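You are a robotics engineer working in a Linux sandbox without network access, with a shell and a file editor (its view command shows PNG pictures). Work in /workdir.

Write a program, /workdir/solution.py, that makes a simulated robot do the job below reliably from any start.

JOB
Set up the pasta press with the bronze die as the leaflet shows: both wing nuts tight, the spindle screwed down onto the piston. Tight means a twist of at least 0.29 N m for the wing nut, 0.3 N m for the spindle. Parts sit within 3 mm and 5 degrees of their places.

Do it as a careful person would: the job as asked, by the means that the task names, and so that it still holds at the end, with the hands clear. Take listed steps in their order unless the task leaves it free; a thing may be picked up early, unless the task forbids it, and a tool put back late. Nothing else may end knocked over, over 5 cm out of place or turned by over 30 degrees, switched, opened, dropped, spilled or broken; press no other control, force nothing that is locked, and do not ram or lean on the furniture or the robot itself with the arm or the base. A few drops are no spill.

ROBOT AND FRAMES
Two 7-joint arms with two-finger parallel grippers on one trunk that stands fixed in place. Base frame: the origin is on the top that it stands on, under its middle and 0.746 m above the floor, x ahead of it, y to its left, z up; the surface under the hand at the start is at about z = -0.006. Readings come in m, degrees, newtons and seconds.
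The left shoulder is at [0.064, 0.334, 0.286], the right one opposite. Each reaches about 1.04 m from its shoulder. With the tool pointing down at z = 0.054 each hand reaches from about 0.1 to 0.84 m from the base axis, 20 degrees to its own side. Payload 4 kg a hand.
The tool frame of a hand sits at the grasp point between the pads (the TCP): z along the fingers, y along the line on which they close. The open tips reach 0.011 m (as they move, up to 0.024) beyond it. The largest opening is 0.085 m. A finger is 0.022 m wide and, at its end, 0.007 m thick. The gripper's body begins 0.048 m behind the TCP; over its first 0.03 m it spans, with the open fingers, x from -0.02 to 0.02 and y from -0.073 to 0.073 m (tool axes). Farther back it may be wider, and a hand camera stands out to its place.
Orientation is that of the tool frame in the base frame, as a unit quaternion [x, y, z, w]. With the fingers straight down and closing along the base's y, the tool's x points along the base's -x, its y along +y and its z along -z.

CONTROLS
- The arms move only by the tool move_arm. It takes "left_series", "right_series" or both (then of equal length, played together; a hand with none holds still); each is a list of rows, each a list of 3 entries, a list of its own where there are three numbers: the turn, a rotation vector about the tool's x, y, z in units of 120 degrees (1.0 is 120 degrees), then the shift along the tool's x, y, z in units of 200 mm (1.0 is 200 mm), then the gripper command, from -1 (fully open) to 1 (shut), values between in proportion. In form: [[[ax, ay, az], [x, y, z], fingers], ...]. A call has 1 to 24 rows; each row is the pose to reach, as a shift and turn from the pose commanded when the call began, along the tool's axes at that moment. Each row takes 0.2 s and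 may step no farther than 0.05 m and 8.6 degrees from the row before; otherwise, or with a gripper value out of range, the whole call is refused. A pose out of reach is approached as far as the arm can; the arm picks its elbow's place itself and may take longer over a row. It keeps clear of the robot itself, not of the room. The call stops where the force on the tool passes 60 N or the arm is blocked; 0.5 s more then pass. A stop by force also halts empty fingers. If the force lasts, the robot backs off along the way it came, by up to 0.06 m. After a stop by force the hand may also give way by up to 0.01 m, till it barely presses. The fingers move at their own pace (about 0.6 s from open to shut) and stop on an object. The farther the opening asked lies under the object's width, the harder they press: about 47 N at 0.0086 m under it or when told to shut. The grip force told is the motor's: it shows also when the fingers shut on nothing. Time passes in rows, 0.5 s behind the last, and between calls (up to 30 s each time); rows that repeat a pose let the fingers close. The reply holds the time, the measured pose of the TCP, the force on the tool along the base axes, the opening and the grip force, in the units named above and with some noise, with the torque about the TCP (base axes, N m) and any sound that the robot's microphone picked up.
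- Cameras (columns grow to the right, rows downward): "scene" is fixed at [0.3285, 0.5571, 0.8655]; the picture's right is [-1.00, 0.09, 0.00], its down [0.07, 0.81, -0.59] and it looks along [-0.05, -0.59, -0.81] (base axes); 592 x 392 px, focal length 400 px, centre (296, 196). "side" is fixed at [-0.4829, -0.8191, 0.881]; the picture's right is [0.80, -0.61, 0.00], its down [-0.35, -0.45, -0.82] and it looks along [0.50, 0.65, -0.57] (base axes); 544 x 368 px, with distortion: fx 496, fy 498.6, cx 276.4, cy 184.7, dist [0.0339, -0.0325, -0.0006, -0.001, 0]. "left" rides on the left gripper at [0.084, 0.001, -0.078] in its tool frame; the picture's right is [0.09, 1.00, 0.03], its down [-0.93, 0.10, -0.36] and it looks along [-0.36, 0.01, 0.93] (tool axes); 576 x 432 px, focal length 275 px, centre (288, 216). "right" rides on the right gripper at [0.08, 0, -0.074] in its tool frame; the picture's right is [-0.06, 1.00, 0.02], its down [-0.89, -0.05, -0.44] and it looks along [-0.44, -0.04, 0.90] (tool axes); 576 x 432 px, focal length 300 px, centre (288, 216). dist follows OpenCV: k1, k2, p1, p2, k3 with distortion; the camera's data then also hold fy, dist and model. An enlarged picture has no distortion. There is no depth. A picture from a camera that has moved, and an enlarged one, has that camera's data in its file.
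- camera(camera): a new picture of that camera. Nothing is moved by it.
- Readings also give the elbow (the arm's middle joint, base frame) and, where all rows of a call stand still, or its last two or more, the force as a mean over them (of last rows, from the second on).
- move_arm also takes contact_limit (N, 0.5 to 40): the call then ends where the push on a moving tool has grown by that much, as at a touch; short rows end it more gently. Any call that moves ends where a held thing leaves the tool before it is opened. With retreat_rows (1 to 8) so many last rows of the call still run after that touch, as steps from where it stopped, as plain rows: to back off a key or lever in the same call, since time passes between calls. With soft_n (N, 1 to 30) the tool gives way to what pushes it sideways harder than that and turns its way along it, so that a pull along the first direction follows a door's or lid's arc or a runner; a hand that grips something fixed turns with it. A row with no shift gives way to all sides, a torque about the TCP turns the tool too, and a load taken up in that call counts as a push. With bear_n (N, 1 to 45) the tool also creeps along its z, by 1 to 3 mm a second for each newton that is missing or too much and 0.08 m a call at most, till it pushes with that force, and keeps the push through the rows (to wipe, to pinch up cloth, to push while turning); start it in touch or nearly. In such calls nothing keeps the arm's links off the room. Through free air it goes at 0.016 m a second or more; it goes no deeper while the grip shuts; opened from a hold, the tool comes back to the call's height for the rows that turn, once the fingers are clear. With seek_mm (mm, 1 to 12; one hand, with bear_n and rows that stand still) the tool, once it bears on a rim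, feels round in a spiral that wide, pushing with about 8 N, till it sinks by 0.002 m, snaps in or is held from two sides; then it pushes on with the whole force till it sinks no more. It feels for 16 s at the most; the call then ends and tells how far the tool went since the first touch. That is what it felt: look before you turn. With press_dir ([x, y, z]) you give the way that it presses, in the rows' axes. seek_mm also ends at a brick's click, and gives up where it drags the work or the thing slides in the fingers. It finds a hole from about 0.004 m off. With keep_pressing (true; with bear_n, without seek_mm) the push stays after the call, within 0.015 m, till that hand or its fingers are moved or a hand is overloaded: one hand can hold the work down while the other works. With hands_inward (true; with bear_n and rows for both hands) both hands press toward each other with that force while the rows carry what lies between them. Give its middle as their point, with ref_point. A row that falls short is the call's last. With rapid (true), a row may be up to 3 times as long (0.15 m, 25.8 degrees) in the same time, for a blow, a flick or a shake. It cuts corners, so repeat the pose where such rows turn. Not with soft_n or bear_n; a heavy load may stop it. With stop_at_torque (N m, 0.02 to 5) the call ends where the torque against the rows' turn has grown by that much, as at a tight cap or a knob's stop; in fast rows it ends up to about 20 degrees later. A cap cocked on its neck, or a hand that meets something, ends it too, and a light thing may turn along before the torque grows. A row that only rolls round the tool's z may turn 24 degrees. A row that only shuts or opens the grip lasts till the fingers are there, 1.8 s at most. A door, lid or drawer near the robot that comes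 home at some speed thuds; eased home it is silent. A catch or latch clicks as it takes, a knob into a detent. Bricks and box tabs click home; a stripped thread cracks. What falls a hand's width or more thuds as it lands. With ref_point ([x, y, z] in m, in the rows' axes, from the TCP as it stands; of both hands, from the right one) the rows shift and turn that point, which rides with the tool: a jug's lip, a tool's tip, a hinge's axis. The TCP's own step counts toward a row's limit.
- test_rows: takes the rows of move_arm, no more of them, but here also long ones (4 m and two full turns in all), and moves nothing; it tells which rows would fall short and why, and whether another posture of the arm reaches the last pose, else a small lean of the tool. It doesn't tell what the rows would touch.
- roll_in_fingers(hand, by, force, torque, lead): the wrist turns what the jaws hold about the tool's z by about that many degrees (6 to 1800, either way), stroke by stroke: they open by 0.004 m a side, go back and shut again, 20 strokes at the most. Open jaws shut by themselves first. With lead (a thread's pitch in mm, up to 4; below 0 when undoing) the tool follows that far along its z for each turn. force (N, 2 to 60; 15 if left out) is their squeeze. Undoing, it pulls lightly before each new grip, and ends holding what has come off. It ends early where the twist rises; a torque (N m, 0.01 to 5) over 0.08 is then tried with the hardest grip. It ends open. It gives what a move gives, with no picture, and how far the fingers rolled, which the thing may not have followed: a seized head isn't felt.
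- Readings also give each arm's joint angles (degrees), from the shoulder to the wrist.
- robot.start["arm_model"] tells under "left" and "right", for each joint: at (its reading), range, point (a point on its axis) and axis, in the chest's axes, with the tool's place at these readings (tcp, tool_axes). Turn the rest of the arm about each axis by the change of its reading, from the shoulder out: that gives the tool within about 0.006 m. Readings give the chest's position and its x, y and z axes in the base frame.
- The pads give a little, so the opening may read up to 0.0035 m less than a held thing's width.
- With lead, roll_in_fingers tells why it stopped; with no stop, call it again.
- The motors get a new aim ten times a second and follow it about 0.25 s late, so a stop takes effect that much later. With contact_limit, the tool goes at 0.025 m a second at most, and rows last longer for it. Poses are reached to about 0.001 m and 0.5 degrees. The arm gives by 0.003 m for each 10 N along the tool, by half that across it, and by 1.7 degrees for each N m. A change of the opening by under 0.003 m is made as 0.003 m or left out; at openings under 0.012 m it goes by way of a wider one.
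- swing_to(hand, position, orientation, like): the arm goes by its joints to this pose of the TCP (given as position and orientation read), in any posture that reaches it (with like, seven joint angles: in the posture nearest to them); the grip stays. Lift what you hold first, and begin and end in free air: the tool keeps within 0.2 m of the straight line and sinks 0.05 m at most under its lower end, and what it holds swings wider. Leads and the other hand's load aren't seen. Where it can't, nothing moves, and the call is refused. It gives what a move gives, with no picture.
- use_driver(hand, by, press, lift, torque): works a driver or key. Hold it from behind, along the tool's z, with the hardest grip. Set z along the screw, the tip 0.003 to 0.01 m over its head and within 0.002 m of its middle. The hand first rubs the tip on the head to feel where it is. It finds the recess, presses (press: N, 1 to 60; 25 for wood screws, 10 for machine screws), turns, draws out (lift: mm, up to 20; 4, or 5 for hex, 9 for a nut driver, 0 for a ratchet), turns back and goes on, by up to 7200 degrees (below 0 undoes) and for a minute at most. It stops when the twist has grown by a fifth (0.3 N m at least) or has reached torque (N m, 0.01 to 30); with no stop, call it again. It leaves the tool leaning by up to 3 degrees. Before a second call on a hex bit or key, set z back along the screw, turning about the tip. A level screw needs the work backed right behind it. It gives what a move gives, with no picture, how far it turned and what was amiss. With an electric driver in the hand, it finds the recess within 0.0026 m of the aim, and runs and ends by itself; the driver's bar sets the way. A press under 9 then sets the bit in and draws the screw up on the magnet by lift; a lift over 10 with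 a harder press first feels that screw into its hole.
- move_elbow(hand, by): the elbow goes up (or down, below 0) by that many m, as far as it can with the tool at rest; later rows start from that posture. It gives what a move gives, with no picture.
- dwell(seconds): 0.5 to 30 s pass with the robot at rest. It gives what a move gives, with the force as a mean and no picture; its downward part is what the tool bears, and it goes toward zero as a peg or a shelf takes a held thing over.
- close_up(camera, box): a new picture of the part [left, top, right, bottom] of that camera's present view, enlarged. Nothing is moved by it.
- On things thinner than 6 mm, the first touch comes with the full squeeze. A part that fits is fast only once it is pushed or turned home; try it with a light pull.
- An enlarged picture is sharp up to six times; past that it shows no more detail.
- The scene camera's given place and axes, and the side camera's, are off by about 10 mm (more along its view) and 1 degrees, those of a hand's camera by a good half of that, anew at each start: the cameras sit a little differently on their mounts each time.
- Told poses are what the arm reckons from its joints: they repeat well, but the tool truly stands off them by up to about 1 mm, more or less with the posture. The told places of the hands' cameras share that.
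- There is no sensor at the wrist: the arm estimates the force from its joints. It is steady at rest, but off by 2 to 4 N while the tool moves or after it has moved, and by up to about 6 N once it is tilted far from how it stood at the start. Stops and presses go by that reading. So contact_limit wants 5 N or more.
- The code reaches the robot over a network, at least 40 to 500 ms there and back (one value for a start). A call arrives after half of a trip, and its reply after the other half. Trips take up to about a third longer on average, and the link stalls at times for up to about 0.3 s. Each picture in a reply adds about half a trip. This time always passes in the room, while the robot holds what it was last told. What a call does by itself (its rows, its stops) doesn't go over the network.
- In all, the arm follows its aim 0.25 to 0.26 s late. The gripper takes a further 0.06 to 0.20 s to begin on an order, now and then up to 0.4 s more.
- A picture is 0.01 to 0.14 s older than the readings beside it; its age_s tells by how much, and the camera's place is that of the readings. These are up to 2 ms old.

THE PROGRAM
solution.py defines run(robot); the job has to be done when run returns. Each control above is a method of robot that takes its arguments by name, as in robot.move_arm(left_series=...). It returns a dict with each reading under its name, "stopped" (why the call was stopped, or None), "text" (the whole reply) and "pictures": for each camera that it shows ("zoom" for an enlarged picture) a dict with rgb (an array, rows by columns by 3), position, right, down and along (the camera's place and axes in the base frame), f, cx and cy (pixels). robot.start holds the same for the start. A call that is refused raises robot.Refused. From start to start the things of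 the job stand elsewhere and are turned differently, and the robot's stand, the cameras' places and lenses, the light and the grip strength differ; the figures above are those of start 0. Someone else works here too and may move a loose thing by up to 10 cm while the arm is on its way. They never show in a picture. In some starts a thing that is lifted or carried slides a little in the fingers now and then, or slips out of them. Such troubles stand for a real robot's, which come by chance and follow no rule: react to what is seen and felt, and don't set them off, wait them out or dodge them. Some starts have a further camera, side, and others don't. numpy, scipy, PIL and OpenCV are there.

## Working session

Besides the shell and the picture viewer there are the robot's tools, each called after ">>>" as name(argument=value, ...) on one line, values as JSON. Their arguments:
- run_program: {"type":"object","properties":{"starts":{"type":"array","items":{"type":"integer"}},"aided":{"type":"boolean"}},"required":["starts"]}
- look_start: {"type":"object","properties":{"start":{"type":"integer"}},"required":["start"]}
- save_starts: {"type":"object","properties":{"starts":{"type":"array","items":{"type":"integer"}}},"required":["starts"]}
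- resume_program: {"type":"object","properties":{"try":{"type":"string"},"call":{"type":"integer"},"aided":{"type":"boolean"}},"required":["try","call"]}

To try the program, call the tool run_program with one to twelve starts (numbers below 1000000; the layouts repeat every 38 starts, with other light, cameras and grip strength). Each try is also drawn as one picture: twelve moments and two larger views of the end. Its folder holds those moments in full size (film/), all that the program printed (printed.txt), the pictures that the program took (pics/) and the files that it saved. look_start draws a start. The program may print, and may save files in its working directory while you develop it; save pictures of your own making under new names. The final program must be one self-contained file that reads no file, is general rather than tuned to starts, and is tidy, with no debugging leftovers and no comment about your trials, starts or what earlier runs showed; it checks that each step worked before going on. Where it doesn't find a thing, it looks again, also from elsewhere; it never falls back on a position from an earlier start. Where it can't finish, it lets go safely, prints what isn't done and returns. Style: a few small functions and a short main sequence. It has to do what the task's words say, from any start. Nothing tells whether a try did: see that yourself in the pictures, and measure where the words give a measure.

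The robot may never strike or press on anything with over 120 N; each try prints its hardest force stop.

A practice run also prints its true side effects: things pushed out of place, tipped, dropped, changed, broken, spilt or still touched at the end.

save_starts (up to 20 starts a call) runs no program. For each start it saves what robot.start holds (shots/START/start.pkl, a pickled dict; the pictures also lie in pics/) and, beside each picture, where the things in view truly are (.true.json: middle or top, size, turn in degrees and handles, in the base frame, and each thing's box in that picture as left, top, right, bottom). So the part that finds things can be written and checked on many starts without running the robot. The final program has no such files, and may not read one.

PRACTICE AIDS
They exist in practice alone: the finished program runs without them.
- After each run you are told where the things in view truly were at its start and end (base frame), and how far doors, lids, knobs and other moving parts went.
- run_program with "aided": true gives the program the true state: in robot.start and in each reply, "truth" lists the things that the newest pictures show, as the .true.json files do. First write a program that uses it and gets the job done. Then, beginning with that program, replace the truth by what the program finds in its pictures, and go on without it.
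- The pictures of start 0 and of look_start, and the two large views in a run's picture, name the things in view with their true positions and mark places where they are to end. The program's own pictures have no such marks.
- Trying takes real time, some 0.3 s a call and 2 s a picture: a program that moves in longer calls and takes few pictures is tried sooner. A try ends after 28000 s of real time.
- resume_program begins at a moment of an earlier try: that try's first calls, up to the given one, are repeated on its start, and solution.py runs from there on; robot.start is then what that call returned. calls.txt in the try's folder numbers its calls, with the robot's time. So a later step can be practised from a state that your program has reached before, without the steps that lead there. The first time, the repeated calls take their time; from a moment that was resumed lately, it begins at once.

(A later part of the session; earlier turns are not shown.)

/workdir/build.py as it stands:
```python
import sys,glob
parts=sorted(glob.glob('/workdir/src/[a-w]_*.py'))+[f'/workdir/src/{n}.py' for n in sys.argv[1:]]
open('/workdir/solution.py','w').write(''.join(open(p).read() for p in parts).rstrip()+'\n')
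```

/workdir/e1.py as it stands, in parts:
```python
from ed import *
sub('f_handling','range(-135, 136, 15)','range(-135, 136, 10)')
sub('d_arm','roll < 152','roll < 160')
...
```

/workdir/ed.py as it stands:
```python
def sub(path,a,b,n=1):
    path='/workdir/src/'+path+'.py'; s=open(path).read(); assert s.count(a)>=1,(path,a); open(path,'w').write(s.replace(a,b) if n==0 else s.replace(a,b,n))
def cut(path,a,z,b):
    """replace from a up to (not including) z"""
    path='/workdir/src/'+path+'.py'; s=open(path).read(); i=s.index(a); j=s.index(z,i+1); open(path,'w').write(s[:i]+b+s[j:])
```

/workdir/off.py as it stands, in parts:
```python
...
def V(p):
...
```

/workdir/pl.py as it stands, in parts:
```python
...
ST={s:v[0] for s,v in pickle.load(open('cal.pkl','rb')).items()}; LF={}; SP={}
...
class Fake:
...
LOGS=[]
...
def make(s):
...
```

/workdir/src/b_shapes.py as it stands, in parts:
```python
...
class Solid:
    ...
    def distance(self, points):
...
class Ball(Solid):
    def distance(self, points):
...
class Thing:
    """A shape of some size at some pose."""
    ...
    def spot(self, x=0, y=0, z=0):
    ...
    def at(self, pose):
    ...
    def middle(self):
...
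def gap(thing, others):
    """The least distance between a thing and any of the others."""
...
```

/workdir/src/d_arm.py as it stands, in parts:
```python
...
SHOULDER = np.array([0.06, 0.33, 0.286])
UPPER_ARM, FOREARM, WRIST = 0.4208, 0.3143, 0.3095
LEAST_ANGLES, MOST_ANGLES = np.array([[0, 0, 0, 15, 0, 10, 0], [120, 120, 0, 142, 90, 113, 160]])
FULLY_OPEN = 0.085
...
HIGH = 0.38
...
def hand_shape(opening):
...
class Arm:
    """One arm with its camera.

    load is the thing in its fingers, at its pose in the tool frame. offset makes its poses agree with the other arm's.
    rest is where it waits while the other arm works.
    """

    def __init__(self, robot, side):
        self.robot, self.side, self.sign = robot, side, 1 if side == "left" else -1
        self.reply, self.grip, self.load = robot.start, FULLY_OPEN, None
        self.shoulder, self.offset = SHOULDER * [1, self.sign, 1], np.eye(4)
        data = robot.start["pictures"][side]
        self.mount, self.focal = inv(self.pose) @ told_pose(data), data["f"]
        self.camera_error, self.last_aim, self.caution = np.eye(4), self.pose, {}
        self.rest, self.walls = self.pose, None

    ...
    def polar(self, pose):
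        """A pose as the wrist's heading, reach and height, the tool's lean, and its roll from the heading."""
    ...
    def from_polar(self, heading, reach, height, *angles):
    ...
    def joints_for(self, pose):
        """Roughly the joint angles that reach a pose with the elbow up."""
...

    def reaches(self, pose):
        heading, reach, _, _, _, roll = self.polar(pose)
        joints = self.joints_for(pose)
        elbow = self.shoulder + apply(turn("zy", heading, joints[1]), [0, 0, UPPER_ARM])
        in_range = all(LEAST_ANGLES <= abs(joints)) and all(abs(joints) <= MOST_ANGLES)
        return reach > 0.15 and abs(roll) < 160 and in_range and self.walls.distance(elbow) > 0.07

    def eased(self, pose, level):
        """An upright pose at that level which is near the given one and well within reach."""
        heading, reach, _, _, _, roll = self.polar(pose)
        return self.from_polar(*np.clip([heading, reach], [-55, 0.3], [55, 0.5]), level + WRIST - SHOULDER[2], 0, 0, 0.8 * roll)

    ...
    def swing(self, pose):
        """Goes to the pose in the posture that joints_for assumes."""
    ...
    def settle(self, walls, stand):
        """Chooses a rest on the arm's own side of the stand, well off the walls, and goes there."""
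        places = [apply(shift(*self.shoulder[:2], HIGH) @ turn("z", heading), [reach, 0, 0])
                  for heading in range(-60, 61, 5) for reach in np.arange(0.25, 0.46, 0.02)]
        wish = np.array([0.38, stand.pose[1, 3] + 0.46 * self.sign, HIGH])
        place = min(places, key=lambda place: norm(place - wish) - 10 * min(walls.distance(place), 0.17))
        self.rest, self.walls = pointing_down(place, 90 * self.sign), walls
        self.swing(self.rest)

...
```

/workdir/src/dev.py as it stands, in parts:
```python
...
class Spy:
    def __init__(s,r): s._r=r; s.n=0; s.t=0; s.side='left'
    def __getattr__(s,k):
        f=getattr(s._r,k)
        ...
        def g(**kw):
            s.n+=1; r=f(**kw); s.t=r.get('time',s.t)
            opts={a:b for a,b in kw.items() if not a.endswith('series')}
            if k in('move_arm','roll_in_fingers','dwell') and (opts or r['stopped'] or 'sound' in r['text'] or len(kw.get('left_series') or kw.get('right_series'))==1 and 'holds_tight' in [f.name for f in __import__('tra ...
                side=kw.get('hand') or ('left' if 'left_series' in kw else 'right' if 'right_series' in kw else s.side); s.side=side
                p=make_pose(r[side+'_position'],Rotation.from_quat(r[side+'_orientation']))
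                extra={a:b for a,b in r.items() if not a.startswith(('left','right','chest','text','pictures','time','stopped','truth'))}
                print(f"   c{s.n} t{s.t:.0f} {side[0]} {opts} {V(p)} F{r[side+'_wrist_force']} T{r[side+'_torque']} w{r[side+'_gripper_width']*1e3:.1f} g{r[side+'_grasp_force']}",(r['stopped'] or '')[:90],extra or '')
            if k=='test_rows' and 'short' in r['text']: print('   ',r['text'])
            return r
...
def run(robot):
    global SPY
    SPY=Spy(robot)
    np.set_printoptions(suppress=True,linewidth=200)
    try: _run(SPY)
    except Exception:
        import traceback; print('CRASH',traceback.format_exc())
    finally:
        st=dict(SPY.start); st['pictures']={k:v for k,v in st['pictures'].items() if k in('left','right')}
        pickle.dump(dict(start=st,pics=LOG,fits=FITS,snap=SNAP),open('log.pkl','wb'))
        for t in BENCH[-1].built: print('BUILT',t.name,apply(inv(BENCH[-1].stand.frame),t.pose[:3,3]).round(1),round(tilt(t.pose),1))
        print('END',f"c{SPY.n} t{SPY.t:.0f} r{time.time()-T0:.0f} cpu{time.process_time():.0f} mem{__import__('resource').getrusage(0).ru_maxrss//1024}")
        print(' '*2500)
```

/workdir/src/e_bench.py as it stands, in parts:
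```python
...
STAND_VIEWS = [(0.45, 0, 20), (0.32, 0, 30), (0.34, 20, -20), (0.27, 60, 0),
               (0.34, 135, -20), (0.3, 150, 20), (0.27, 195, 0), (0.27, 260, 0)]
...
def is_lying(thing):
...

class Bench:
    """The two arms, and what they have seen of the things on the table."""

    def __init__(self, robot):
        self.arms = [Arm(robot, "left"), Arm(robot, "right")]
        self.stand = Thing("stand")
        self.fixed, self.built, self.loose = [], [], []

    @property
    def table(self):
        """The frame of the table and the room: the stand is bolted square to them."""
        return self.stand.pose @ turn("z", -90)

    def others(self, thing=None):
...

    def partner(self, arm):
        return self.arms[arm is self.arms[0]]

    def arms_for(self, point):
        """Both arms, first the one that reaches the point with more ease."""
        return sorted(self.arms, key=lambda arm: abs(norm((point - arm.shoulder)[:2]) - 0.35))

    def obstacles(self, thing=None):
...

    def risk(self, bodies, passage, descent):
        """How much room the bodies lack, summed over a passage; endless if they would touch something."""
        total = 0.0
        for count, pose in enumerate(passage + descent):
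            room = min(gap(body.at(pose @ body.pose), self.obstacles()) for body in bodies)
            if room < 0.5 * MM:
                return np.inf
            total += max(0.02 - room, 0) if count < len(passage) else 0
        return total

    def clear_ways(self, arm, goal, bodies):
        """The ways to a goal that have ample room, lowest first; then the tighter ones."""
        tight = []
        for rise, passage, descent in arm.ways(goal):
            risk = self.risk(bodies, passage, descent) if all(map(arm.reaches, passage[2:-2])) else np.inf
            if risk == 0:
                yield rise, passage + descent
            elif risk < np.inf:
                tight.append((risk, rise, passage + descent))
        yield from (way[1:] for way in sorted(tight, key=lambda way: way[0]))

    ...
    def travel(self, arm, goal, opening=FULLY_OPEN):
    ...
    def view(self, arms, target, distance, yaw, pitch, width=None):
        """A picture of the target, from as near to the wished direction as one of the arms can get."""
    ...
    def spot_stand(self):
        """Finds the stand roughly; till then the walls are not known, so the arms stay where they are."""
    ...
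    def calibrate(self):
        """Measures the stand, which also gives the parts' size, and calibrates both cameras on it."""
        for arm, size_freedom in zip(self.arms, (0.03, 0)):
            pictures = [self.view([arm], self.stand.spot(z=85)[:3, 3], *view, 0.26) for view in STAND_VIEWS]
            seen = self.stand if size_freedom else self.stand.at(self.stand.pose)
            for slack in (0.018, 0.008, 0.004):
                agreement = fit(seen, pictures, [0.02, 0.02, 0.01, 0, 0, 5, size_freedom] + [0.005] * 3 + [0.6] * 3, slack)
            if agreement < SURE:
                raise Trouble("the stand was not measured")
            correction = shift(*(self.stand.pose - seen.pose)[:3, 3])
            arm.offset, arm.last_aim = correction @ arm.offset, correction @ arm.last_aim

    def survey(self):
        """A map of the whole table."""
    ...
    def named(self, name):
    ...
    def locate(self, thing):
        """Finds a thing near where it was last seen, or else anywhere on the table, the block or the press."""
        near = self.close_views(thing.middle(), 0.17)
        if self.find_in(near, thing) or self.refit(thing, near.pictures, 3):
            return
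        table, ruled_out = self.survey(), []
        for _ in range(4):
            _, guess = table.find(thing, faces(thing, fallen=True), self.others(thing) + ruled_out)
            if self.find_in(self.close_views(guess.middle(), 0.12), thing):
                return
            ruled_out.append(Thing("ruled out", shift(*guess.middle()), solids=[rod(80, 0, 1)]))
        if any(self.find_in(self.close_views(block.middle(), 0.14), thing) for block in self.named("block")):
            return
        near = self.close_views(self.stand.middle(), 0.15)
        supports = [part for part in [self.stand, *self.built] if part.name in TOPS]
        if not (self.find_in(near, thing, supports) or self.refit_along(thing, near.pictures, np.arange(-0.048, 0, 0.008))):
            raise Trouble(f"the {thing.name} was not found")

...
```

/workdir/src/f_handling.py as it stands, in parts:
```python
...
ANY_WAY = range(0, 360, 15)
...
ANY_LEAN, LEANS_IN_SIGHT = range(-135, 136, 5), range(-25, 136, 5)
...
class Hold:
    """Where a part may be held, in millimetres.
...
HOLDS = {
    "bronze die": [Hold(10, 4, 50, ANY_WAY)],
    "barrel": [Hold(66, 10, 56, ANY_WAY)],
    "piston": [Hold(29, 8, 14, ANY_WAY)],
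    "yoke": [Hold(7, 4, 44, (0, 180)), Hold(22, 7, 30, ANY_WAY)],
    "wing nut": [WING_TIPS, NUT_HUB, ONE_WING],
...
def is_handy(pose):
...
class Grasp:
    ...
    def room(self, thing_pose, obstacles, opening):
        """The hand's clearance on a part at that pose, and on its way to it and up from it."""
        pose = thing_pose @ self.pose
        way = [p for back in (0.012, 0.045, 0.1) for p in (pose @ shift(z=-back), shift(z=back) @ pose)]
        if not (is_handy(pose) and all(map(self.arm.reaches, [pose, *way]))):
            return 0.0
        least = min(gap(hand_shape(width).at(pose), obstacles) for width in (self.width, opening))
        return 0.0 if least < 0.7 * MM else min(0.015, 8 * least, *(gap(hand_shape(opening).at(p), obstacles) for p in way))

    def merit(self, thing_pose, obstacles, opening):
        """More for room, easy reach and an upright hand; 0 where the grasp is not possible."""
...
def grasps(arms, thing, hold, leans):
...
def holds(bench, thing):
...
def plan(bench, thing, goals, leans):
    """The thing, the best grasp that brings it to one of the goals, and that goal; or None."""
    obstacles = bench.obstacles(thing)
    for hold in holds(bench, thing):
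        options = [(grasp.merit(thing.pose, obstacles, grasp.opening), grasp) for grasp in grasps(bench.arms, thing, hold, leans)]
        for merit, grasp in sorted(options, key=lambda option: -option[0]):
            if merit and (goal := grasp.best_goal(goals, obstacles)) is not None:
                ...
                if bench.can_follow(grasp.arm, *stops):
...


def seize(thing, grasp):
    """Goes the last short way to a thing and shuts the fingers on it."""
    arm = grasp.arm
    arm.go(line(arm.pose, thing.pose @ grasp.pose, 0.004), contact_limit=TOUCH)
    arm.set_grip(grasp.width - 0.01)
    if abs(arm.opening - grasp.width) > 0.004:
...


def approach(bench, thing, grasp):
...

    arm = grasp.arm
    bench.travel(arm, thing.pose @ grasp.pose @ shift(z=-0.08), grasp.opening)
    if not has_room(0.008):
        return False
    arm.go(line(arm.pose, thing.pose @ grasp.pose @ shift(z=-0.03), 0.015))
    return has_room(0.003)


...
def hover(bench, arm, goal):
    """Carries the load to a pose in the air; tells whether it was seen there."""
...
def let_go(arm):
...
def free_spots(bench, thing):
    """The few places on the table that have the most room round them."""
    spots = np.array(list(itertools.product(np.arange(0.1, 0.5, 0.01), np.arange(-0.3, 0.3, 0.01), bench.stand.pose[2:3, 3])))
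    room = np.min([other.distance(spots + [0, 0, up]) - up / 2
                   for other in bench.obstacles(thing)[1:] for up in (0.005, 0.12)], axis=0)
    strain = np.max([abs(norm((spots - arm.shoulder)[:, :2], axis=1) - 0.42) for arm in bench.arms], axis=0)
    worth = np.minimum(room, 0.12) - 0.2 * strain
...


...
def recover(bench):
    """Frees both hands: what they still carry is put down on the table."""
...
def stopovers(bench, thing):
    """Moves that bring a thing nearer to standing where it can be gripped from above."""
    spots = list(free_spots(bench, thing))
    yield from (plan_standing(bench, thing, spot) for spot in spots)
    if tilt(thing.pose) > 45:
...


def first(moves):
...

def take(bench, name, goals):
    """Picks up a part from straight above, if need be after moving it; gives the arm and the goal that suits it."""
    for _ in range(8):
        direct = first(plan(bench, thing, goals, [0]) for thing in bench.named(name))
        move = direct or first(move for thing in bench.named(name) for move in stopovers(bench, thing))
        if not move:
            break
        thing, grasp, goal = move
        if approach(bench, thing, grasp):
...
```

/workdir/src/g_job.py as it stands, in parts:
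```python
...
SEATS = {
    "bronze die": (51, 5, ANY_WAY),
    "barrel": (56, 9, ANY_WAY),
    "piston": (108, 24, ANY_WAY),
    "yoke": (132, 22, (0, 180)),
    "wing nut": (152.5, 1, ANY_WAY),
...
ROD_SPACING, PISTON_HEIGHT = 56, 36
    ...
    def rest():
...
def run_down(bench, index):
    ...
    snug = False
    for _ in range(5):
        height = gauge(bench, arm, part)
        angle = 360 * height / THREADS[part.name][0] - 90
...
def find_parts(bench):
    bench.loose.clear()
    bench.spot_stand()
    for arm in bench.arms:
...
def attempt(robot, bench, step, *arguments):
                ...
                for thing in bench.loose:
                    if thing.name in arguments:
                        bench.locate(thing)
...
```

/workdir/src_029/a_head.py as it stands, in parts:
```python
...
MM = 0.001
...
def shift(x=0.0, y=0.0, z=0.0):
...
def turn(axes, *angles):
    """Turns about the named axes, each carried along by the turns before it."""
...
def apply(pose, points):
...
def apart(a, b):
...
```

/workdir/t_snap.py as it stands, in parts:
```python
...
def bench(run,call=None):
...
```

```bash
cd /workdir; export OMP_NUM_THREADS=1; python3 - <<'E'
from ed import *
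cut('d_arm','    def reaches(self, pose):','    def eased','''    def reaches(self, pose):
        """Tells whether the joints allow a pose, and the walls the elbow, which swings aside as the hand rolls."""
        heading, reach, height, _, _, roll = self.polar(pose)
        joints, slant = self.joints_for(pose), np.degrees(np.arctan2(reach, height))
        elbows = [apply(turn("zyzy", heading, slant, swing, joints[1] - slant), [0, 0, UPPER_ARM]) for swing in (0, -roll / 4)]
        in_range = all(LEAST_ANGLES <= abs(joints)) and all(abs(joints) <= MOST_ANGLES)
        return reach > 0.15 and abs(roll) < 160 and in_range and all(self.walls.distance(self.shoulder + elbows) > 0.09)

''')
sub('d_arm','[-55, 0.3], [55, 0.5]','[-55, 0.3], [55, 0.42]')
cut('d_arm','        places = [apply(shift(*self.shoulder[:2], HIGH)','        self.swing(self.rest)','''        wish = shift(0.38, stand.pose[1, 3] + 0.46 * self.sign, HIGH)
        poses = [self.from_polar(heading, reach, HIGH + WRIST - SHOULDER[2], 0, 0, 0)
                 for heading in range(-60, 61, 5) for reach in np.arange(0.25, 0.46, 0.02)]
        self.rest = min(poses, key=lambda pose: apart(pose, wish) - 10 * min(walls.distance(pose[:3, 3]), 0.17))
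        self.walls = walls
''')
cut('e_bench','    def risk(self','    def clear_ways','')
sub('e_bench','''        tight = []
''','''        obstacles, tight = [*self.obstacles(), self.partner(arm).hand], []
''')
sub('e_bench','self.risk(bodies, passage, descent)','lack_of_room(bodies, obstacles, passage, descent)')
sub('e_bench','''class Bench:''','''def lack_of_room(bodies, obstacles, passage, descent):
    """How much room the bodies lack, summed over a passage; endless if they would touch something."""
    total = 0.0
    for count, pose in enumerate(passage + descent):
        room = min(gap(body.at(pose @ body.pose), obstacles) for body in bodies)
        if room < 0.5 * MM:
            return np.inf
        total += max(0.02 - room, 0) if count < len(passage) else 0
    return total


class Bench:''')
cut('e_bench','            seen = self.stand if size_freedom','            for slack','''            seen = self.stand.at(self.stand.pose)
''')
sub('e_bench','''            correction = shift''','''            if size_freedom:
                self.stand.pose, self.stand.size = seen.pose, seen.size
            correction = shift''')
sub('g_job','    bench.spot_stand()','''    if not bench.fixed:
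        bench.spot_stand()''')
E
cat > t_room.py <<'E'
"""views possible for any table heading/offset?"""
from pl import *
import pl
def one(a):
    x,y,h=a; b=Bench(Fake()); pl.B=b; b.stand=Thing('stand',shift(x,y,-.005)@turn('z',90+h)); W=Thing('walls',b.table)
    if gap(Thing('trunk'),[W])<.05: return None
    b.fixed=[b.stand]; LOGS.clear(); Arm.look=lambda *a:None
    for arm in b.arms: arm.settle(W,b.stand)
    out=f"{a} rest "+' '.join(f"{(arm.rest[:2,3]*100).round()}{'' if arm.reaches(arm.rest) else '!'} {gap(arm.hand,[W]):.2f}" for arm in b.arms)
    for arm in b.arms:
        for v in STAND_VIEWS:
            try: b.view([arm],b.stand.spot(z=85)[:3,3],*v)
            except Trouble as e: out+=f' FAIL {arm.side} {v} {e}'
    off.Map=lambda *a:None
    try: b.survey()
    except Trouble as e: out+=f' FAIL survey {e}'
    return out+' '+' '.join(LOGS)
if __name__=='__main__':
    for r in Pool(2).imap(one,[(x,y,h) for h in (0,25,52,65,-25,-52,-65) for x,y in ((.23,-.2),(.29,-.11),(.24,0),(.3,.12),(.25,.22))]):
        if r: print(r,flush=True)
E
python3 t_room.py | cut -c1-330
```

```text
(0.23, -0.2, 0) rest [38. 27.] 0.11 [ 38. -65.] 0.20 
(0.29, -0.11, 0) rest [39. 36.] 0.11 [ 38. -55.] 0.26 
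(0.24, 0, 0) rest [39. 45.] 0.13 [ 39. -45.] 0.19 
(0.3, 0.12, 0) rest [37. 59.] 0.10 [ 37. -33.] 0.27 
(0.25, 0.22, 0) rest [35. 67.] 0.12 [ 38. -24.] 0.21 
(0.23, -0.2, 25) rest [31. 24.]! 0.09 [ 38. -65.] 0.42 (fly 48 stand unreach 3) (fly 85 walls unreach 4) (fly 54 stand unreach 3)
(0.29, -0.11, 25) rest [37. 36.] 0.07 [ 38. -55.] 0.47 
(0.24, 0, 25) rest [33. 43.] 0.07 [ 39. -45.] 0.41 
(0.3, 0.12, 25) rest [37. 59.] 0.07 [ 37. -33.] 0.47 
(0.25, 0.22, 25) rest [34. 66.] 0.08 [ 38. -24.] 0.42 
(0.23, -0.2, 52) rest [31.  8.] 0.09 [ 38. -65.] 0.62 
(0.29, -0.11, 52) rest [30. 22.] 0.10 [ 38. -55.] 0.66 
(0.24, 0, 52) rest [31. 29.] 0.10 [ 39. -45.] 0.63 
(0.3, 0.12, 52) rest [29. 46.] 0.07 [ 37. -33.] 0.67 
(0.25, 0.22, 52) rest [31. 51.] 0.07 [ 38. -24.] 0.63 
(0.29, -0.11, 65) rest [26. 19.] 0.10 [ 38. -55.] 0.73 
(0.24, 0, 65) rest [32. 26.] 0.09 [ 39. -45.] 0.71 
(0.3, 0.12, 65) rest [29. 42.] 0.09 [ 37. -33.] 0.74 
(0.25, 0.22, 65) rest [30. 50.] 0.07 [ 38. -24.] 0.72 
(0.23, -0.2, -25) rest [38. 24.] 0.12 [ 34. -61.] 0.07 
(0.29, -0.11, -25) rest [39. 36.] 0.12 [ 38. -55.] 0.07 
(0.24, 0, -25) rest [39. 45.] 0.10 [ 33. -43.] 0.07 
(0.3, 0.12, -25) rest [37. 59.] 0.10 [ 37. -33.] 0.09 
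(0.25, 0.22, -25) rest [35. 67.] 0.10 [ 33. -23.] 0.09 
(0.23, -0.2, -52) rest [38. 27.] 0.16 [ 25. -52.] 0.07 
(0.29, -0.11, -52) rest [39. 36.] 0.20 [ 28. -46.] 0.08 
(0.24, 0, -52) rest [39. 45.] 0.16 [ 31. -29.] 0.10 
(0.3, 0.12, -52) rest [37. 59.] 0.21 [ 30. -22.] 0.09 
(0.25, 0.22, -52) rest [35. 67.] 0.20 [ 23. -12.] 0.10 
(0.23, -0.2, -65) rest [38. 27.] 0.23 [ 29. -46.] 0.08 
(0.29, -0.11, -65) rest [39. 36.] 0.27 [ 30. -39.] 0.09 
(0.24, 0, -65) rest [39. 45.] 0.23 [ 32. -26.] 0.09 (fly 127 stand unreach 1) (fly 114 stand unreach 1)
(0.3, 0.12, -65) rest [37. 59.] 0.29 [ 26. -19.] 0.10 
```

```bash
cd /workdir; export OMP_NUM_THREADS=1; cat > t_rand.py <<'E'
"""planner on synthetic layouts: t_rand.py FROM TO (or a list a,b,c)"""
from pl import *
import pl, collections
BASE={s:make(s) for s in sorted(ST)}
def synth(seed):
    rng=np.random.default_rng(seed); b=make(int(rng.choice(list(BASE)))); size=b.stand.size; b.loose=[]
    def borrow(name):
        o=BASE[int(rng.choice(list(BASE)))]; return o,[b.table@inv(o.table)@t.pose for t in o.loose if t.name==name]
    for name in ('block','barrel','yoke','bronze die','steel die','piston','spindle'):
        while True:
            o,(p,)=borrow(name); t=Thing(name,p,size); m=t.middle()*[1,1,0]
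            t.pose=shift(*rng.uniform(-.03,.03,2))@shift(*m)@turn('z',rng.uniform(-8,8) if name=='block' else rng.uniform(0,360))@shift(*-m)@p
            if gap(t,b.others())>.003 and gap(t,[Thing('trunk'),Thing('walls',b.table),Thing('flour bags',b.table)])>.035 and t.middle()[0]>.04: break
        b.loose.append(t)
        if name=='block':
            ob,=o.named('block')
            for n in o.named('wing nut'):
                r=inv(ob.pose)@n.pose; b.loose.append(Thing('wing nut',t.pose@shift(*r[:3,3]*size/ob.size)@turn('z',rng.uniform(0,360)),size))
    return b
def why(b,t):
    ob=b.obstacles(t); c=collections.Counter()
    for h in holds(b,t):
        for g in grasps(b.arms,t,h,ANY_LEAN):
            p=t.pose@g.pose
            if not g.arm.reaches(p): c['reach']+=1
            elif g.merit(t.pose,ob,g.opening): c['ok']+=1
            else:
                d,n=min((gap(hand_shape(g.opening).at(p),[o]),o.name) for o in ob); c[n if d<.004 else 'way']+=1
    return f"{t.name} {V(t.pose)} near {[(o.name,round(gap(t,[o])*1e3)) for o in ob[1:] if gap(t,[o])<.04]} {dict(c)}"
def one(seed):
    pl.B=b=synth(seed); out=[]; t0=time.time()
    for name,side in [('bronze die',0),('barrel',0),('piston',0),('yoke',0),('wing nut',1),('wing nut',-1),('spindle',0)]:
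        LOGS.clear(); level,dip,spins=SEATS[name]; goals=[b.stand.spot(ROD_SPACING*side,0,level)@turn('z',x) for x in spins]
        try:
            arm,goal=take(b,name,goals); hover(b,arm,shift(z=(dip+4)*MM)@goal); p=let_go(arm); p.pose=goal; b.built.append(p)
        except Trouble as e:
            [b.loose.append(let_go(a)) for a in b.arms if a.load]; th=b.named(name)[0]; LOGS.append(f'FAIL {str(e)[-12:]} {why(b,th)}'); b.loose.remove(th); th.pose=goals[0]; b.built.append(th)
        out.append(name[:2]+':'+' '.join(LOGS))
    return f"{seed} {time.time()-t0:.0f}s "+' | '.join(out)
if __name__=='__main__':
    seeds=range(int(sys.argv[1]),int(sys.argv[2])) if len(sys.argv)>2 else map(int,sys.argv[1].split(','))
    for r in Pool(2).imap_unordered(one,seeds): print(r,flush=True)
E
python3 t_rand.py 0 160 > /tmp/r0.txt 2>&1; wc -l /tmp/r0.txt
```

```text
Still running in the background as job /tmp/bash_jobs.1000/266b1424d8cc (pid 17957).
```

```bash
cd /workdir; wc -l /tmp/r0.txt; grep -c FAIL /tmp/r0.txt; grep FAIL /tmp/r0.txt | awk -F' [|] ' '{split($1,a," "); for(i=1;i<=NF;i++) if($i~/FAIL/) print a[1],a[2],$i}' | cut -c1-330
```

```text
67 /tmp/r0.txt
5
22 45s pi:FAIL no clear way piston [275.7 144.1 -3.0 yaw -30.0 tilt 0.0] near [('leaflet', 28)] {'reach': 503, 'trunk': 26, 'table': 28, 'leaflet': 98, 'steel die': 2, 'walls': 4, 'ok': 412, 'way': 31}
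43 79s pi:FAIL t be gripped piston [516.1 307.6 -1.0 yaw 117.6 tilt 0.0] near [('leaflet', 33)] {'walls': 72, 'reach': 612, 'table': 8, 'leaflet': 412}
50 37s pi:FAIL no clear way piston [183.6 217.6 -3.0 yaw 104.9 tilt 0.0] near [] {'table': 24, 'reach': 642, 'leaflet': 22, 'trunk': 76, 'steel die': 7, 'walls': 8, 'ok': 288, 'way': 37}
53 79s pi:FAIL no clear way piston [225.6 135.7 -3.0 yaw 174.8 tilt 0.0] near [('steel die', 35)] {'table': 34, 'leaflet': 44, 'reach': 529, 'trunk': 36, 'stand': 1, 'way': 34, 'ok': 425, 'walls': 1}
53 79s sp:l1 ->41,-1T86 FAIL no clear way spindle [413.5 -13.5 4.5 yaw -135.0 tilt 86.0] near [('leaflet', 26)] {'table': 56, 'ok': 133, 'reach': 95, 'leaflet': 4}
63 59s yo:FAIL t be gripped yoke [140.9 -470.8 -8.0 yaw 27.6 tilt 0.0] near [] {'reach': 325, 'table': 7}
```

```bash
cd /workdir; export OMP_NUM_THREADS=1; grep -n "partner" src/*.py | cut -c1-150; python3 - <<'E'
from ed import *
cut('e_bench','    def partner(self, arm):','    def arms_for','')
sub('e_bench','self.partner(arm)','arm.partner',0)
sub('e_bench','''        self.arms = [Arm(robot, "left"), Arm(robot, "right")]
''','''        self.arms = left, right = [Arm(robot, "left"), Arm(robot, "right")]
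        left.partner, right.partner = right, left
''')
sub('d_arm','self.rest, self.walls = self.pose, None','self.rest, self.partner, self.walls = self.pose, None, None')
sub('d_arm','rest is where it waits while the other arm works.','rest is where it waits while its partner works.')
sub('d_arm',"agree with the other arm's.","agree with its partner's.")
sub('f_handling','''        if not (is_handy(pose) and all(map(self.arm.reaches, [pose, *way]))):
            return 0.0
''','''        if not (is_handy(pose) and all(map(self.arm.reaches, [pose, *way]))):
            return 0.0
        obstacles = [*obstacles, hand_shape(FULLY_OPEN).at(self.arm.partner.rest)]
''')
E
python3 t_rand.py 22,50,53 | cut -c1-400
```

```text
src/e_bench.py:87:    def partner(self, arm):
src/e_bench.py:104:        obstacles, tight = [*self.obstacles(), self.partner(arm).hand], []
src/e_bench.py:133:        self.park(self.partner(arm))
src/e_bench.py:137:        self.park(self.partner(arm))
src/x_jump.py:21:                finally: tru(arm if apart(arm.pose,bench.rest(arm))>.03 else bench.partner(arm),name)
22 46s br:r0 | ba:r0 | pi:l0 | yo:r0w41 | wi:r0 | wi:r0 | sp:r31 ->37,3 l0
50 87s br:l0 | ba:l0 | pi:FAIL no clear way piston [183.6 217.6 -3.0 yaw 104.9 tilt 0.0] near [] {'table': 24, 'reach': 642, 'leaflet': 22, 'trunk': 76, 'steel die': 7, 'walls': 8, 'ok': 193, 'way': 132} | yo:l0w41 (fly 23 stand unreach 1) | wi:r0 | wi:r0 | sp:r31 ->33,6 l0
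53 93s br:r0 | ba:r0 | pi:l0 | yo:r0w28 | wi:r0 | wi:r0 | sp:l1 ->43,3T86 r31 ->37,3 l0
```

```bash
cd /workdir; export OMP_NUM_THREADS=1; python3 - <<'E'
from ed import *
sub('f_handling','Hold(22, 7, 30, ANY_WAY)],','Hold(22, 7, 30, ANY_WAY), Hold(25, 5, 30, ANY_WAY)],')
sub('f_handling','''    bench.travel(arm, thing.pose @ grasp.pose @ shift(z=-0.08), grasp.opening)
''','''    try:
        bench.travel(arm, thing.pose @ grasp.pose @ shift(z=-0.08), grasp.opening)
    except Trouble:
        bench.next_arms = [arm.partner]
        raise
''')
sub('f_handling','''        options = [(grasp.merit(thing.pose, obstacles, grasp.opening), grasp) for grasp in grasps(bench.arms, thing, hold, leans)]
''','''        options = [(g.merit(thing.pose, obstacles, g.opening), g) for g in grasps(bench.next_arms, thing, hold, leans)]
''')
sub('f_handling','''        if not move:
            break
''','''        bench.next_arms = bench.arms
        if not move:
            break
''')
sub('e_bench','''        self.arms = left, right = [Arm''','''        self.arms = self.next_arms = left, right = [Arm''')
sub('e_bench','''    """The two arms, and what they have seen of the things on the table."""
''','''    """The two arms, and what they have seen of the things on the table.

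    next_arms may make the next grasp: both, unless one of them has just failed to get through.
    """
''')
E
sleep 420; wc -l /tmp/r0.txt
```

```text
108 /tmp/r0.txt
```

```bash
cd /workdir; cat > fl.sh <<'E'
#!/bin/bash
wc -l $1; grep FAIL $1 | awk -F' [|] ' '{split($1,a," "); for(i=1;i<=NF;i++) if($i~/FAIL/) print a[1],a[2],$i}' | cut -c1-300
E
chmod +x fl.sh; ./fl.sh /tmp/r0.txt | tail -n +8; grep -o "(fly [^)]*)" /tmp/r0.txt | sort | uniq -c | sort -rn | head -20
```

```text
67 35s ba:FAIL no clear way barrel [172.2 179.9 -3.0 yaw -59.9 tilt 0.0] near [] {'reach': 602, 'trunk': 59, 'way': 46, 'ok': 383, 'leaflet': 12, 'walls': 2}
73 35s wi:FAIL t be gripped wing nut [245.1 -288.8 34.3 yaw -25.7 tilt 0.0] near [('block', 0), ('spindle', 8)] {'reach': 81, 'block': 3, 'spindle': 63, 'flour bags': 1}
80 68s sp:l1 ->35,-0T86 FAIL no clear way spindle [350.0 -4.4 7.0 yaw 0.0 tilt 86.0] near [('leaflet', 26)] {'reach': 86, 'table': 41, 'ok': 161, 'leaflet': 4}
95 27s yo:FAIL t be gripped yoke [96.5 -449.1 -8.0 yaw -164.3 tilt 0.0] near [('spindle', 31)] {'reach': 326, 'table': 3, 'trunk': 3}
100 60s ba:FAIL no clear way barrel [192.1 189.7 -3.0 yaw -167.8 tilt 0.0] near [] {'reach': 610, 'leaflet': 16, 'trunk': 59, 'ok': 373, 'way': 38, 'piston': 3, 'walls': 5}
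129 40s sp:r1 ->16,13T86 FAIL no clear way spindle [164.8 134.8 2.8 yaw 135.0 tilt 86.0] near [] {'table': 44, 'reach': 149, 'ok': 99}
132 47s pi:FAIL t be gripped piston [623.5 223.3 -1.0 yaw 135.2 tilt 0.0] near [('leaflet', 12)] {'reach': 619, 'walls': 52, 'table': 10, 'leaflet': 423}
139 27s yo:FAIL t be gripped yoke [61.9 -502.8 -8.0 yaw -67.6 tilt 0.0] near [] {'reach': 314, 'table': 8, 'trunk': 10}
140 60s pi:FAIL t be gripped piston [610.2 201.6 -9.0 yaw 65.6 tilt 0.0] near [('leaflet', 9)] {'table': 10, 'reach': 594, 'leaflet': 435, 'walls': 64, 'way': 1}
      4 (fly 26 yoke unreach 1)
      3 (fly 18 stand unreach 1)
      2 (fly 23 stand unreach 2)
      2 (fly 23 barrel unreach 1)
      2 (fly 22 stand unreach 2)
      2 (fly 21 wing nut unreach 1)
      2 (fly 18 stand unreach 2)
      2 (fly 15 trunk unreach 3)
      1 (fly 6 wing nut unreach 0)
      1 (fly 6 trunk unreach 0)
      1 (fly 6 flour bags unreach 0)
      1 (fly 50 stand unreach 1)
      1 (fly 5 wing nut unreach 0)
      1 (fly 5 trunk unreach 0)
      1 (fly 45 wing nut unreach 1)
      1 (fly 37 trunk unreach 3)
      1 (fly 34 stand unreach 2)
      1 (fly 30 leaflet unreach 2)
      1 (fly 25 table unreach 1)
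      1 (fly 25 stand unreach 3)
```

```bash
cd /workdir; export OMP_NUM_THREADS=1; python3 - <<'E'
s=open('t_rand.py').read()
s=s.replace("            arm,goal=take(b,name,goals); hover","            arm,goal=take3(b,name,goals); hover").replace("def one(seed):","""def take3(b,name,goals):
    for k in range(3):
        try: return take(b,name,goals)
        except Trouble as e:
            if k==2 or 'gripped' in str(e): raise
            LOGS.append(f'[{e}]'); recover(b)
def one(seed):""").replace("t.middle()[0]>.04:","t.middle()[0]>.04 and apply(inv(b.table),t.middle())[0]<.24:",0)
open('t_rand.py','w').write(s)
E
python3 t_rand.py 50,63,67,73,80,95,100,129,139 | cut -c1-400
```

```text
50 30s br:l0 | ba:l0 | pi:[the right arm finds no clear way] l20 ->33,6 l0 | yo:l0w41 (fly 23 stand unreach 1) | wi:r0 | wi:r0 | sp:r31 ->33,6 l0
67 29s br:l0 | ba:[the right arm finds no clear way] l15 ->28,9 l0 | pi:r0 | yo:r0w41 | wi:r0 | wi:r0 | sp:r0
63 59s br:l0 | ba:r0 | pi:l0 | yo:r20w28 ->28,20 r0w41 | wi:r0 | wi:r0 | sp:r9 ->22,20T86 r41 ->28,20 r0
73 29s br:r0 | ba:l0 | pi:r0 | yo:l0w31 | wi:l0 | wi:FAIL t be gripped wing nut [245.1 -288.8 34.3 yaw -25.7 tilt 0.0] near [('block', 0), ('spindle', 8)] {'reach': 81, 'block': 3, 'spindle': 63, 'flour bags': 1} | sp:l0
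80 67s br:r0 | ba:l0 | pi:l0 | yo:r0w44 | wi:l0 | wi:l0 | sp:l1 ->40,-2T86 l31 ->35,-7 r0
95 83s br:l0 | ba:l0 | pi:l0 | yo:r25w28 ->28,25 l5w41 ->28,25 l5w41 ->28,25 l5w41 ->28,25 l5w41 ->28,25 l5w41 ->28,25 l5w41 ->28,25 l5w41 ->28,25 FAIL t be gripped yoke [280.0 250.0 -8.0 yaw 165.0 tilt 0.0] near [] {'table': 69, 'reach': 779, 'trunk': 58, 'ok': 333, 'way': 197} | wi:r0 | wi:r0 | sp:r31 ->28,25 l5 ->28,25 l5 ->28,25 l5 ->28,25 l5 ->28,25 l5 ->28,25 l5 ->28,25 l5 ->28,25 FAIL t be 
100 60s br:l0 | ba:[the right arm finds no clear way] l10 ->37,3 l0 | pi:r0 | yo:r0w41 | wi:r0 | wi:r0 | sp:r1 ->31,3T86 r31 ->37,3 l0
129 41s br:l0 | ba:l0 | pi:l0 | yo:l0w43 | wi:r0 | wi:r0 | sp:r1 ->15,18T86 r31 ->21,18 r0
139 30s br:r0 | ba:l0 | pi:l0 | yo:r15w28 ->30,14 r0w41 | wi:r0 | wi:r0 | sp:r31 ->30,14 r0
```

```bash
cd /workdir; export OMP_NUM_THREADS=1; python3 - <<'E'
from ed import *
sub('f_handling','''    room = np.min([other.distance(spots + [0, 0, up]) - up / 2
                   for other in bench.obstacles(thing)[1:] for up in (0.005, 0.12)], axis=0)
''','''    _, *others = bench.obstacles(thing if is_lying(thing) else None)
    room = np.min([other.distance(spots + [0, 0, up]) - up / 2 for other in others for up in (0.005, 0.12)], axis=0)
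''')
sub('f_handling','''    for _ in range(4):
        spot = spots''','''    for _ in range(5):
        spot = spots''')
sub('f_handling','''    spots = list(free_spots(bench, thing))
''','''    spots = [spot for spot in free_spots(bench, thing) if plan(bench, thing.at(shift(*spot)), [shift(*spot)], [0])]
''')
cut('f_handling','def take(','        bench.next_arms = bench.arms','''def take(bench, name, goals):
    """Picks up a part from straight above, if need be after moving it or a part next to it; gives the arm and the goal."""
    for _ in range(8):
        parts = bench.named(name)
        near = [thing for thing in bench.loose if thing.name in HOLDS.keys() - {name} and gap(thing, parts) < 0.06]
        direct = first(plan(bench, thing, goals, [0]) for thing in parts)
        move = direct or first(move for thing in parts + near for move in stopovers(bench, thing))
''')
sub('f_handling','''    arm = grasp.arm
    try:
        bench.travel''','''    arm, bench.last_sought = grasp.arm, thing.name
    try:
        bench.travel''')
sub('e_bench','''        self.fixed, self.built, self.loose = [], [], []
''','''        self.fixed, self.built, self.loose, self.last_sought = [], [], [], None
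''')
sub('g_job','if thing.name in arguments:','if thing.name in (*arguments, bench.last_sought):')
E
python3 t_rand.py 73,95 | cut -c1-400
```

```text
95 34s br:l0 | ba:l0 | pi:l0 | yo:r25w28 ->39,25 l0w41 | wi:r0 | wi:r0 | sp:r31 ->39,25 l0
73 36s br:r0 | ba:l0 | pi:r0 | yo:l0w31 | wi:l0 | wi:l0 ->41,1 l0 | sp:l0
```

```bash
cd /workdir; export OMP_NUM_THREADS=1; sed -i 's/and t.middle()\[0\]>.04:/and t.middle()[0]>.04 and gap(t.at(shift(z=.1)@t.pose),b.fixed[1:])>0 and gap(t.at(shift(z=.05)@t.pose),b.fixed[1:])>0:/' t_rand.py; (python3 pl.py 0 > /tmp/p0.txt; python3 t_rand.py 160 220 > /tmp/r1.txt; python3 pl.py 100 > /tmp/p100.txt) 2>&1 | tail
```

```text
Still running in the background as job /tmp/bash_jobs.1000/f9b005a767a1 (pid 18676).
```

```bash
cd /workdir; cut -c1-190 /tmp/p0.txt; ./fl.sh /tmp/r1.txt
```

```text
0/0 18s br:r0 | ba:l0 | pi:l0 | yo:r0w42 | wi:l0 | wi:l0 | sp:r31 ->43,3 l0
0/1 25s br:r0 | ba:l0 | pi:l0 | yo:l0w45 | wi:r5 ->28,27 r0 | wi:r5 ->28,27 r0 | sp:r0
0/2 27s br:r0 | ba:r0 | pi:l0 | yo:r0w30 | wi:r0 | wi:r0 | sp:l31 ->24,-23 l0
0/3 71s br:r5 ->42,4 l0 | ba:l0 | pi:l0 | yo:l0w41 | wi:r0 | wi:r0 | sp:l14 ->37,2T86 l31 ->41,6 l0
0/4 20s br:l0 | ba:r0 (fly 22 stand unreach 4) | pi:r0 | yo:l0w44 | wi:r0 | wi:r0 | sp:l0
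0/5 19s br:r0 | ba:l0 | pi:l0 | yo:r0w43 | wi:r0 | wi:r0 | sp:r31 ->14,15 r0
0/6 45s br:r0 | ba:l0 | pi:l10 ->41,5 l0 | yo:l0w31 | wi:r0 | wi:r0 | sp:l0
0/7 20s br:r0 | ba:(fly 6 trunk unreach 3) r0 | pi:l0 | yo:l0w41 | wi:l0 | wi:r0 | sp:r31 ->45,0 r0
0/8 34s br:l0 | ba:l0 | pi:r0 | yo:r0w45 | wi:r35 ->37,-19 r0 | wi:l10 ->37,-19 r0 | sp:r31 ->40,2 l0
0/9 24s br:l0 | ba:l0 | pi:r0 | yo:r0w41 | wi:r0 | wi:r0 | sp:l31 ->43,1 l0
0/10 39s br:r0 | ba:l15 ->46,7 l0 | pi:l0 | yo:l0w43 | wi:r0 | wi:r0 | sp:r31 ->46,9 l0
0/11 70s br:r5 ->49,1 l0 | ba:r0 | pi:l0 | yo:l0w44 | wi:r0 | wi:r0 | sp:l1 ->18,-20T86 l31 ->25,-20 l0
0/12 25s br:r0 | ba:r0 | pi:r0 | yo:l0w41 | wi:r0 | wi:r5 ->30,15 r0 | sp:r31 ->30,15 r0
0/13 20s br:r0 (fly 14 stand unreach 2) | ba:r0 | pi:l0 | yo:r0w42 | wi:r0 | wi:r0 | sp:l31 ->47,0 l0
0/14 20s br:r0 | ba:l0 | pi:r0 | yo:l0w42 | wi:l0 | wi:r0 | sp:r31 ->42,0 r0
0/15 52s br:r0 | ba:l0 | pi:l0 | yo:l0w43 | wi:r0 | wi:r0 | sp:r6 ->23,32T86 r31 ->28,27 r0
0/16 19s br:r0 | ba:l0 | pi:r0 | yo:r0w42 | wi:r0 | wi:r0 | sp:r31 ->43,1 r0
0/17 27s br:l0 | ba:r0 | pi:l0 | yo:l10w30 ->28,27 r0w44 | wi:r0 | wi:r0 | sp:r31 ->28,27 r0
0/18 64s br:l0 | ba:r0 | pi:r0 | yo:l0w42 | wi:l0 | wi:r0 | sp:r1 ->48,4T86 l31 ->44,0 l0
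0/19 69s br:r0 | ba:l15 ->42,-1 r0 | pi:l0 | yo:l0w42 | wi:r0 | wi:r0 | sp:r9 ->21,-10T86 (fly 24 wing nut unreach 2) l31 ->21,-16 l0
0/20 16s br:l0 | ba:l0 | pi:r0 | yo:r0w44 | wi:r0 | wi:r0 | sp:l0
0/21 54s br:l0 | ba:r0 | pi:FAIL@245,303 no clear way | yo:l25w28 ->32,7 (fly 16 leaflet unreach 2) r0w41 | wi:r0 | wi:r0 | sp:r31 ->32,7 r0
0/22 48s br:r0 | ba:l0 | pi:r0 | yo:l0w45 | wi:l0 | wi:l0 | sp:r24 ->43,4T86 l31 ->43,11 l0
0/23 46s br:r0 | ba:l0 | pi:r0 | yo:l5w45 ->45,29 l0w45 | wi:r0 | wi:r0 | sp:l4 ->45,36T86 l31 ->45,29 l0
0/24 22s br:l0 | ba:l0 | pi:l0 | yo:l0w44 | wi:r0 | wi:r0 | sp:r31 ->43,0 r0
0/25 58s br:r0 | ba:l10 ->38,4 l0 | pi:l0 | yo:l0w44 | wi:r0 | wi:r0 | sp:r14 ->23,-14T86 l31 ->16,-14 l0
0/26 47s br:l0 | ba:r0 | pi:r0 | yo:l0w45 | wi:r0 | wi:r0 | sp:r4 ->22,30T86 r31 ->27,25 r0
0/27 44s br:l0 | ba:l0 | pi:l0 | yo:l0w43 | wi:r0 | wi:r0 | sp:r1 ->28,35T86 r31 ->28,29 r0
34 /tmp/r1.txt
```

```bash
cd /workdir; export OMP_NUM_THREADS=1; ./fl.sh /tmp/r1.txt; ./fl.sh /tmp/p100.txt; awk '{print $2}' /tmp/p100.txt | tr '\n' ' '; python3 - <<'E'
s=open('pl.py').read()
s=s.replace("            arm,goal=take(b,name,goals); hover","            arm,goal=take3(b,name,goals); hover").replace("def one(a):","""def take3(b,name,goals):
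    for k in range(3):
        try: return take(b,name,goals)
        except Trouble as e:
            if k==2 or 'gripped' in str(e): raise
            LOGS.append(f'[{e}]'); recover(b)
def one(a):""")
open('pl.py','w').write(s)
E
python3 pl.py 0,1,2,3 21
```

```text
60 /tmp/r1.txt
6 /tmp/p100.txt
100/3 388s wi:FAIL@457,-367 t be gripped
47s 163s 124s 388s 88s 136s 0/21 118s br:l0 | ba:r0 | pi:[the right arm finds no clear way] l15 ->32,7 l0 | yo:r0w41 | wi:r0 | wi:r0 | sp:r31 ->32,7 r0
1/21 84s br:l0 | ba:[the right arm finds no clear way] l10 ->32,7 l0 | pi:l0 | yo:r0w41 | wi:r0 | wi:r0 | sp:r31 ->32,7 r0
2/21 61s br:l0 | ba:r0 | pi:[the right arm finds no clear way] l25 ->32,7 l0 | yo:r0w41 | wi:r0 | wi:r0 | sp:r31 ->32,7 r0
3/21 51s br:l0 | ba:r0 | pi:l0 | yo:r0w41 | wi:r0 | wi:r0 | sp:r31 ->32,7 r0
```

```bash
cd /workdir; python3 - <<'E'
from ed import *
sub('dev',"            opts={a:b","""            if 'left_elbow' in r and BENCH and BENCH[-1].arms[0].walls: s.elbow=min(s.elbow,*[(round(float(BENCH[-1].arms[0].walls.distance(np.array(r[h+'_elbow']))),3),h,s.n) for h in('left','right')])
            opts={a:b""")
sub('dev',"s.side='left'\n","s.side='left'; s.elbow=(9,)\n")
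sub('dev',"print('END',f\"c{SPY.n}","print('END',SPY.elbow,f\"c{SPY.n}")
E
python3 build.py dev
```

```text
(no output)
```

>>> run_program(starts=[97,126,115,117,61,64,63,122])

```text
start 97: the simulator could not run this start; take another

start 126: the simulator could not run this start; take another

start 115: the simulator could not run this start; take another

start 117: the simulator could not run this start; take another

start 61: the simulator could not run this start; take another

start 64: the simulator could not run this start; take another

start 63: the simulator could not run this start; take another

start 122: the simulator could not run this start; take another
```

```bash
cd /workdir; ls -d runs/06[5-9]*; ls -la runs/066* 2>/dev/null | head -20; free -m; df -h /workdir /tmp | cat; du -sh runs; python3 -c "import solution; print('imports')"; ./fl.sh /tmp/p100.txt
```

```text
runs/065_start21
runs/065_start23
runs/065_start26
runs/065_start59
               total        used        free      shared  buff/cache   available
Mem:            3983         495        3423          13         322        3488
Swap:              0           0           0
Filesystem      Size  Used Avail Use% Mounted on
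/dev/vda        252G   12G   70G  15% /
/dev/vda        252G   12G   70G  15% /
11G	runs
imports
9 /tmp/p100.txt
100/3 388s wi:FAIL@457,-367 t be gripped
100/6 444s yo:FAIL@195,-344 t be gripped
```

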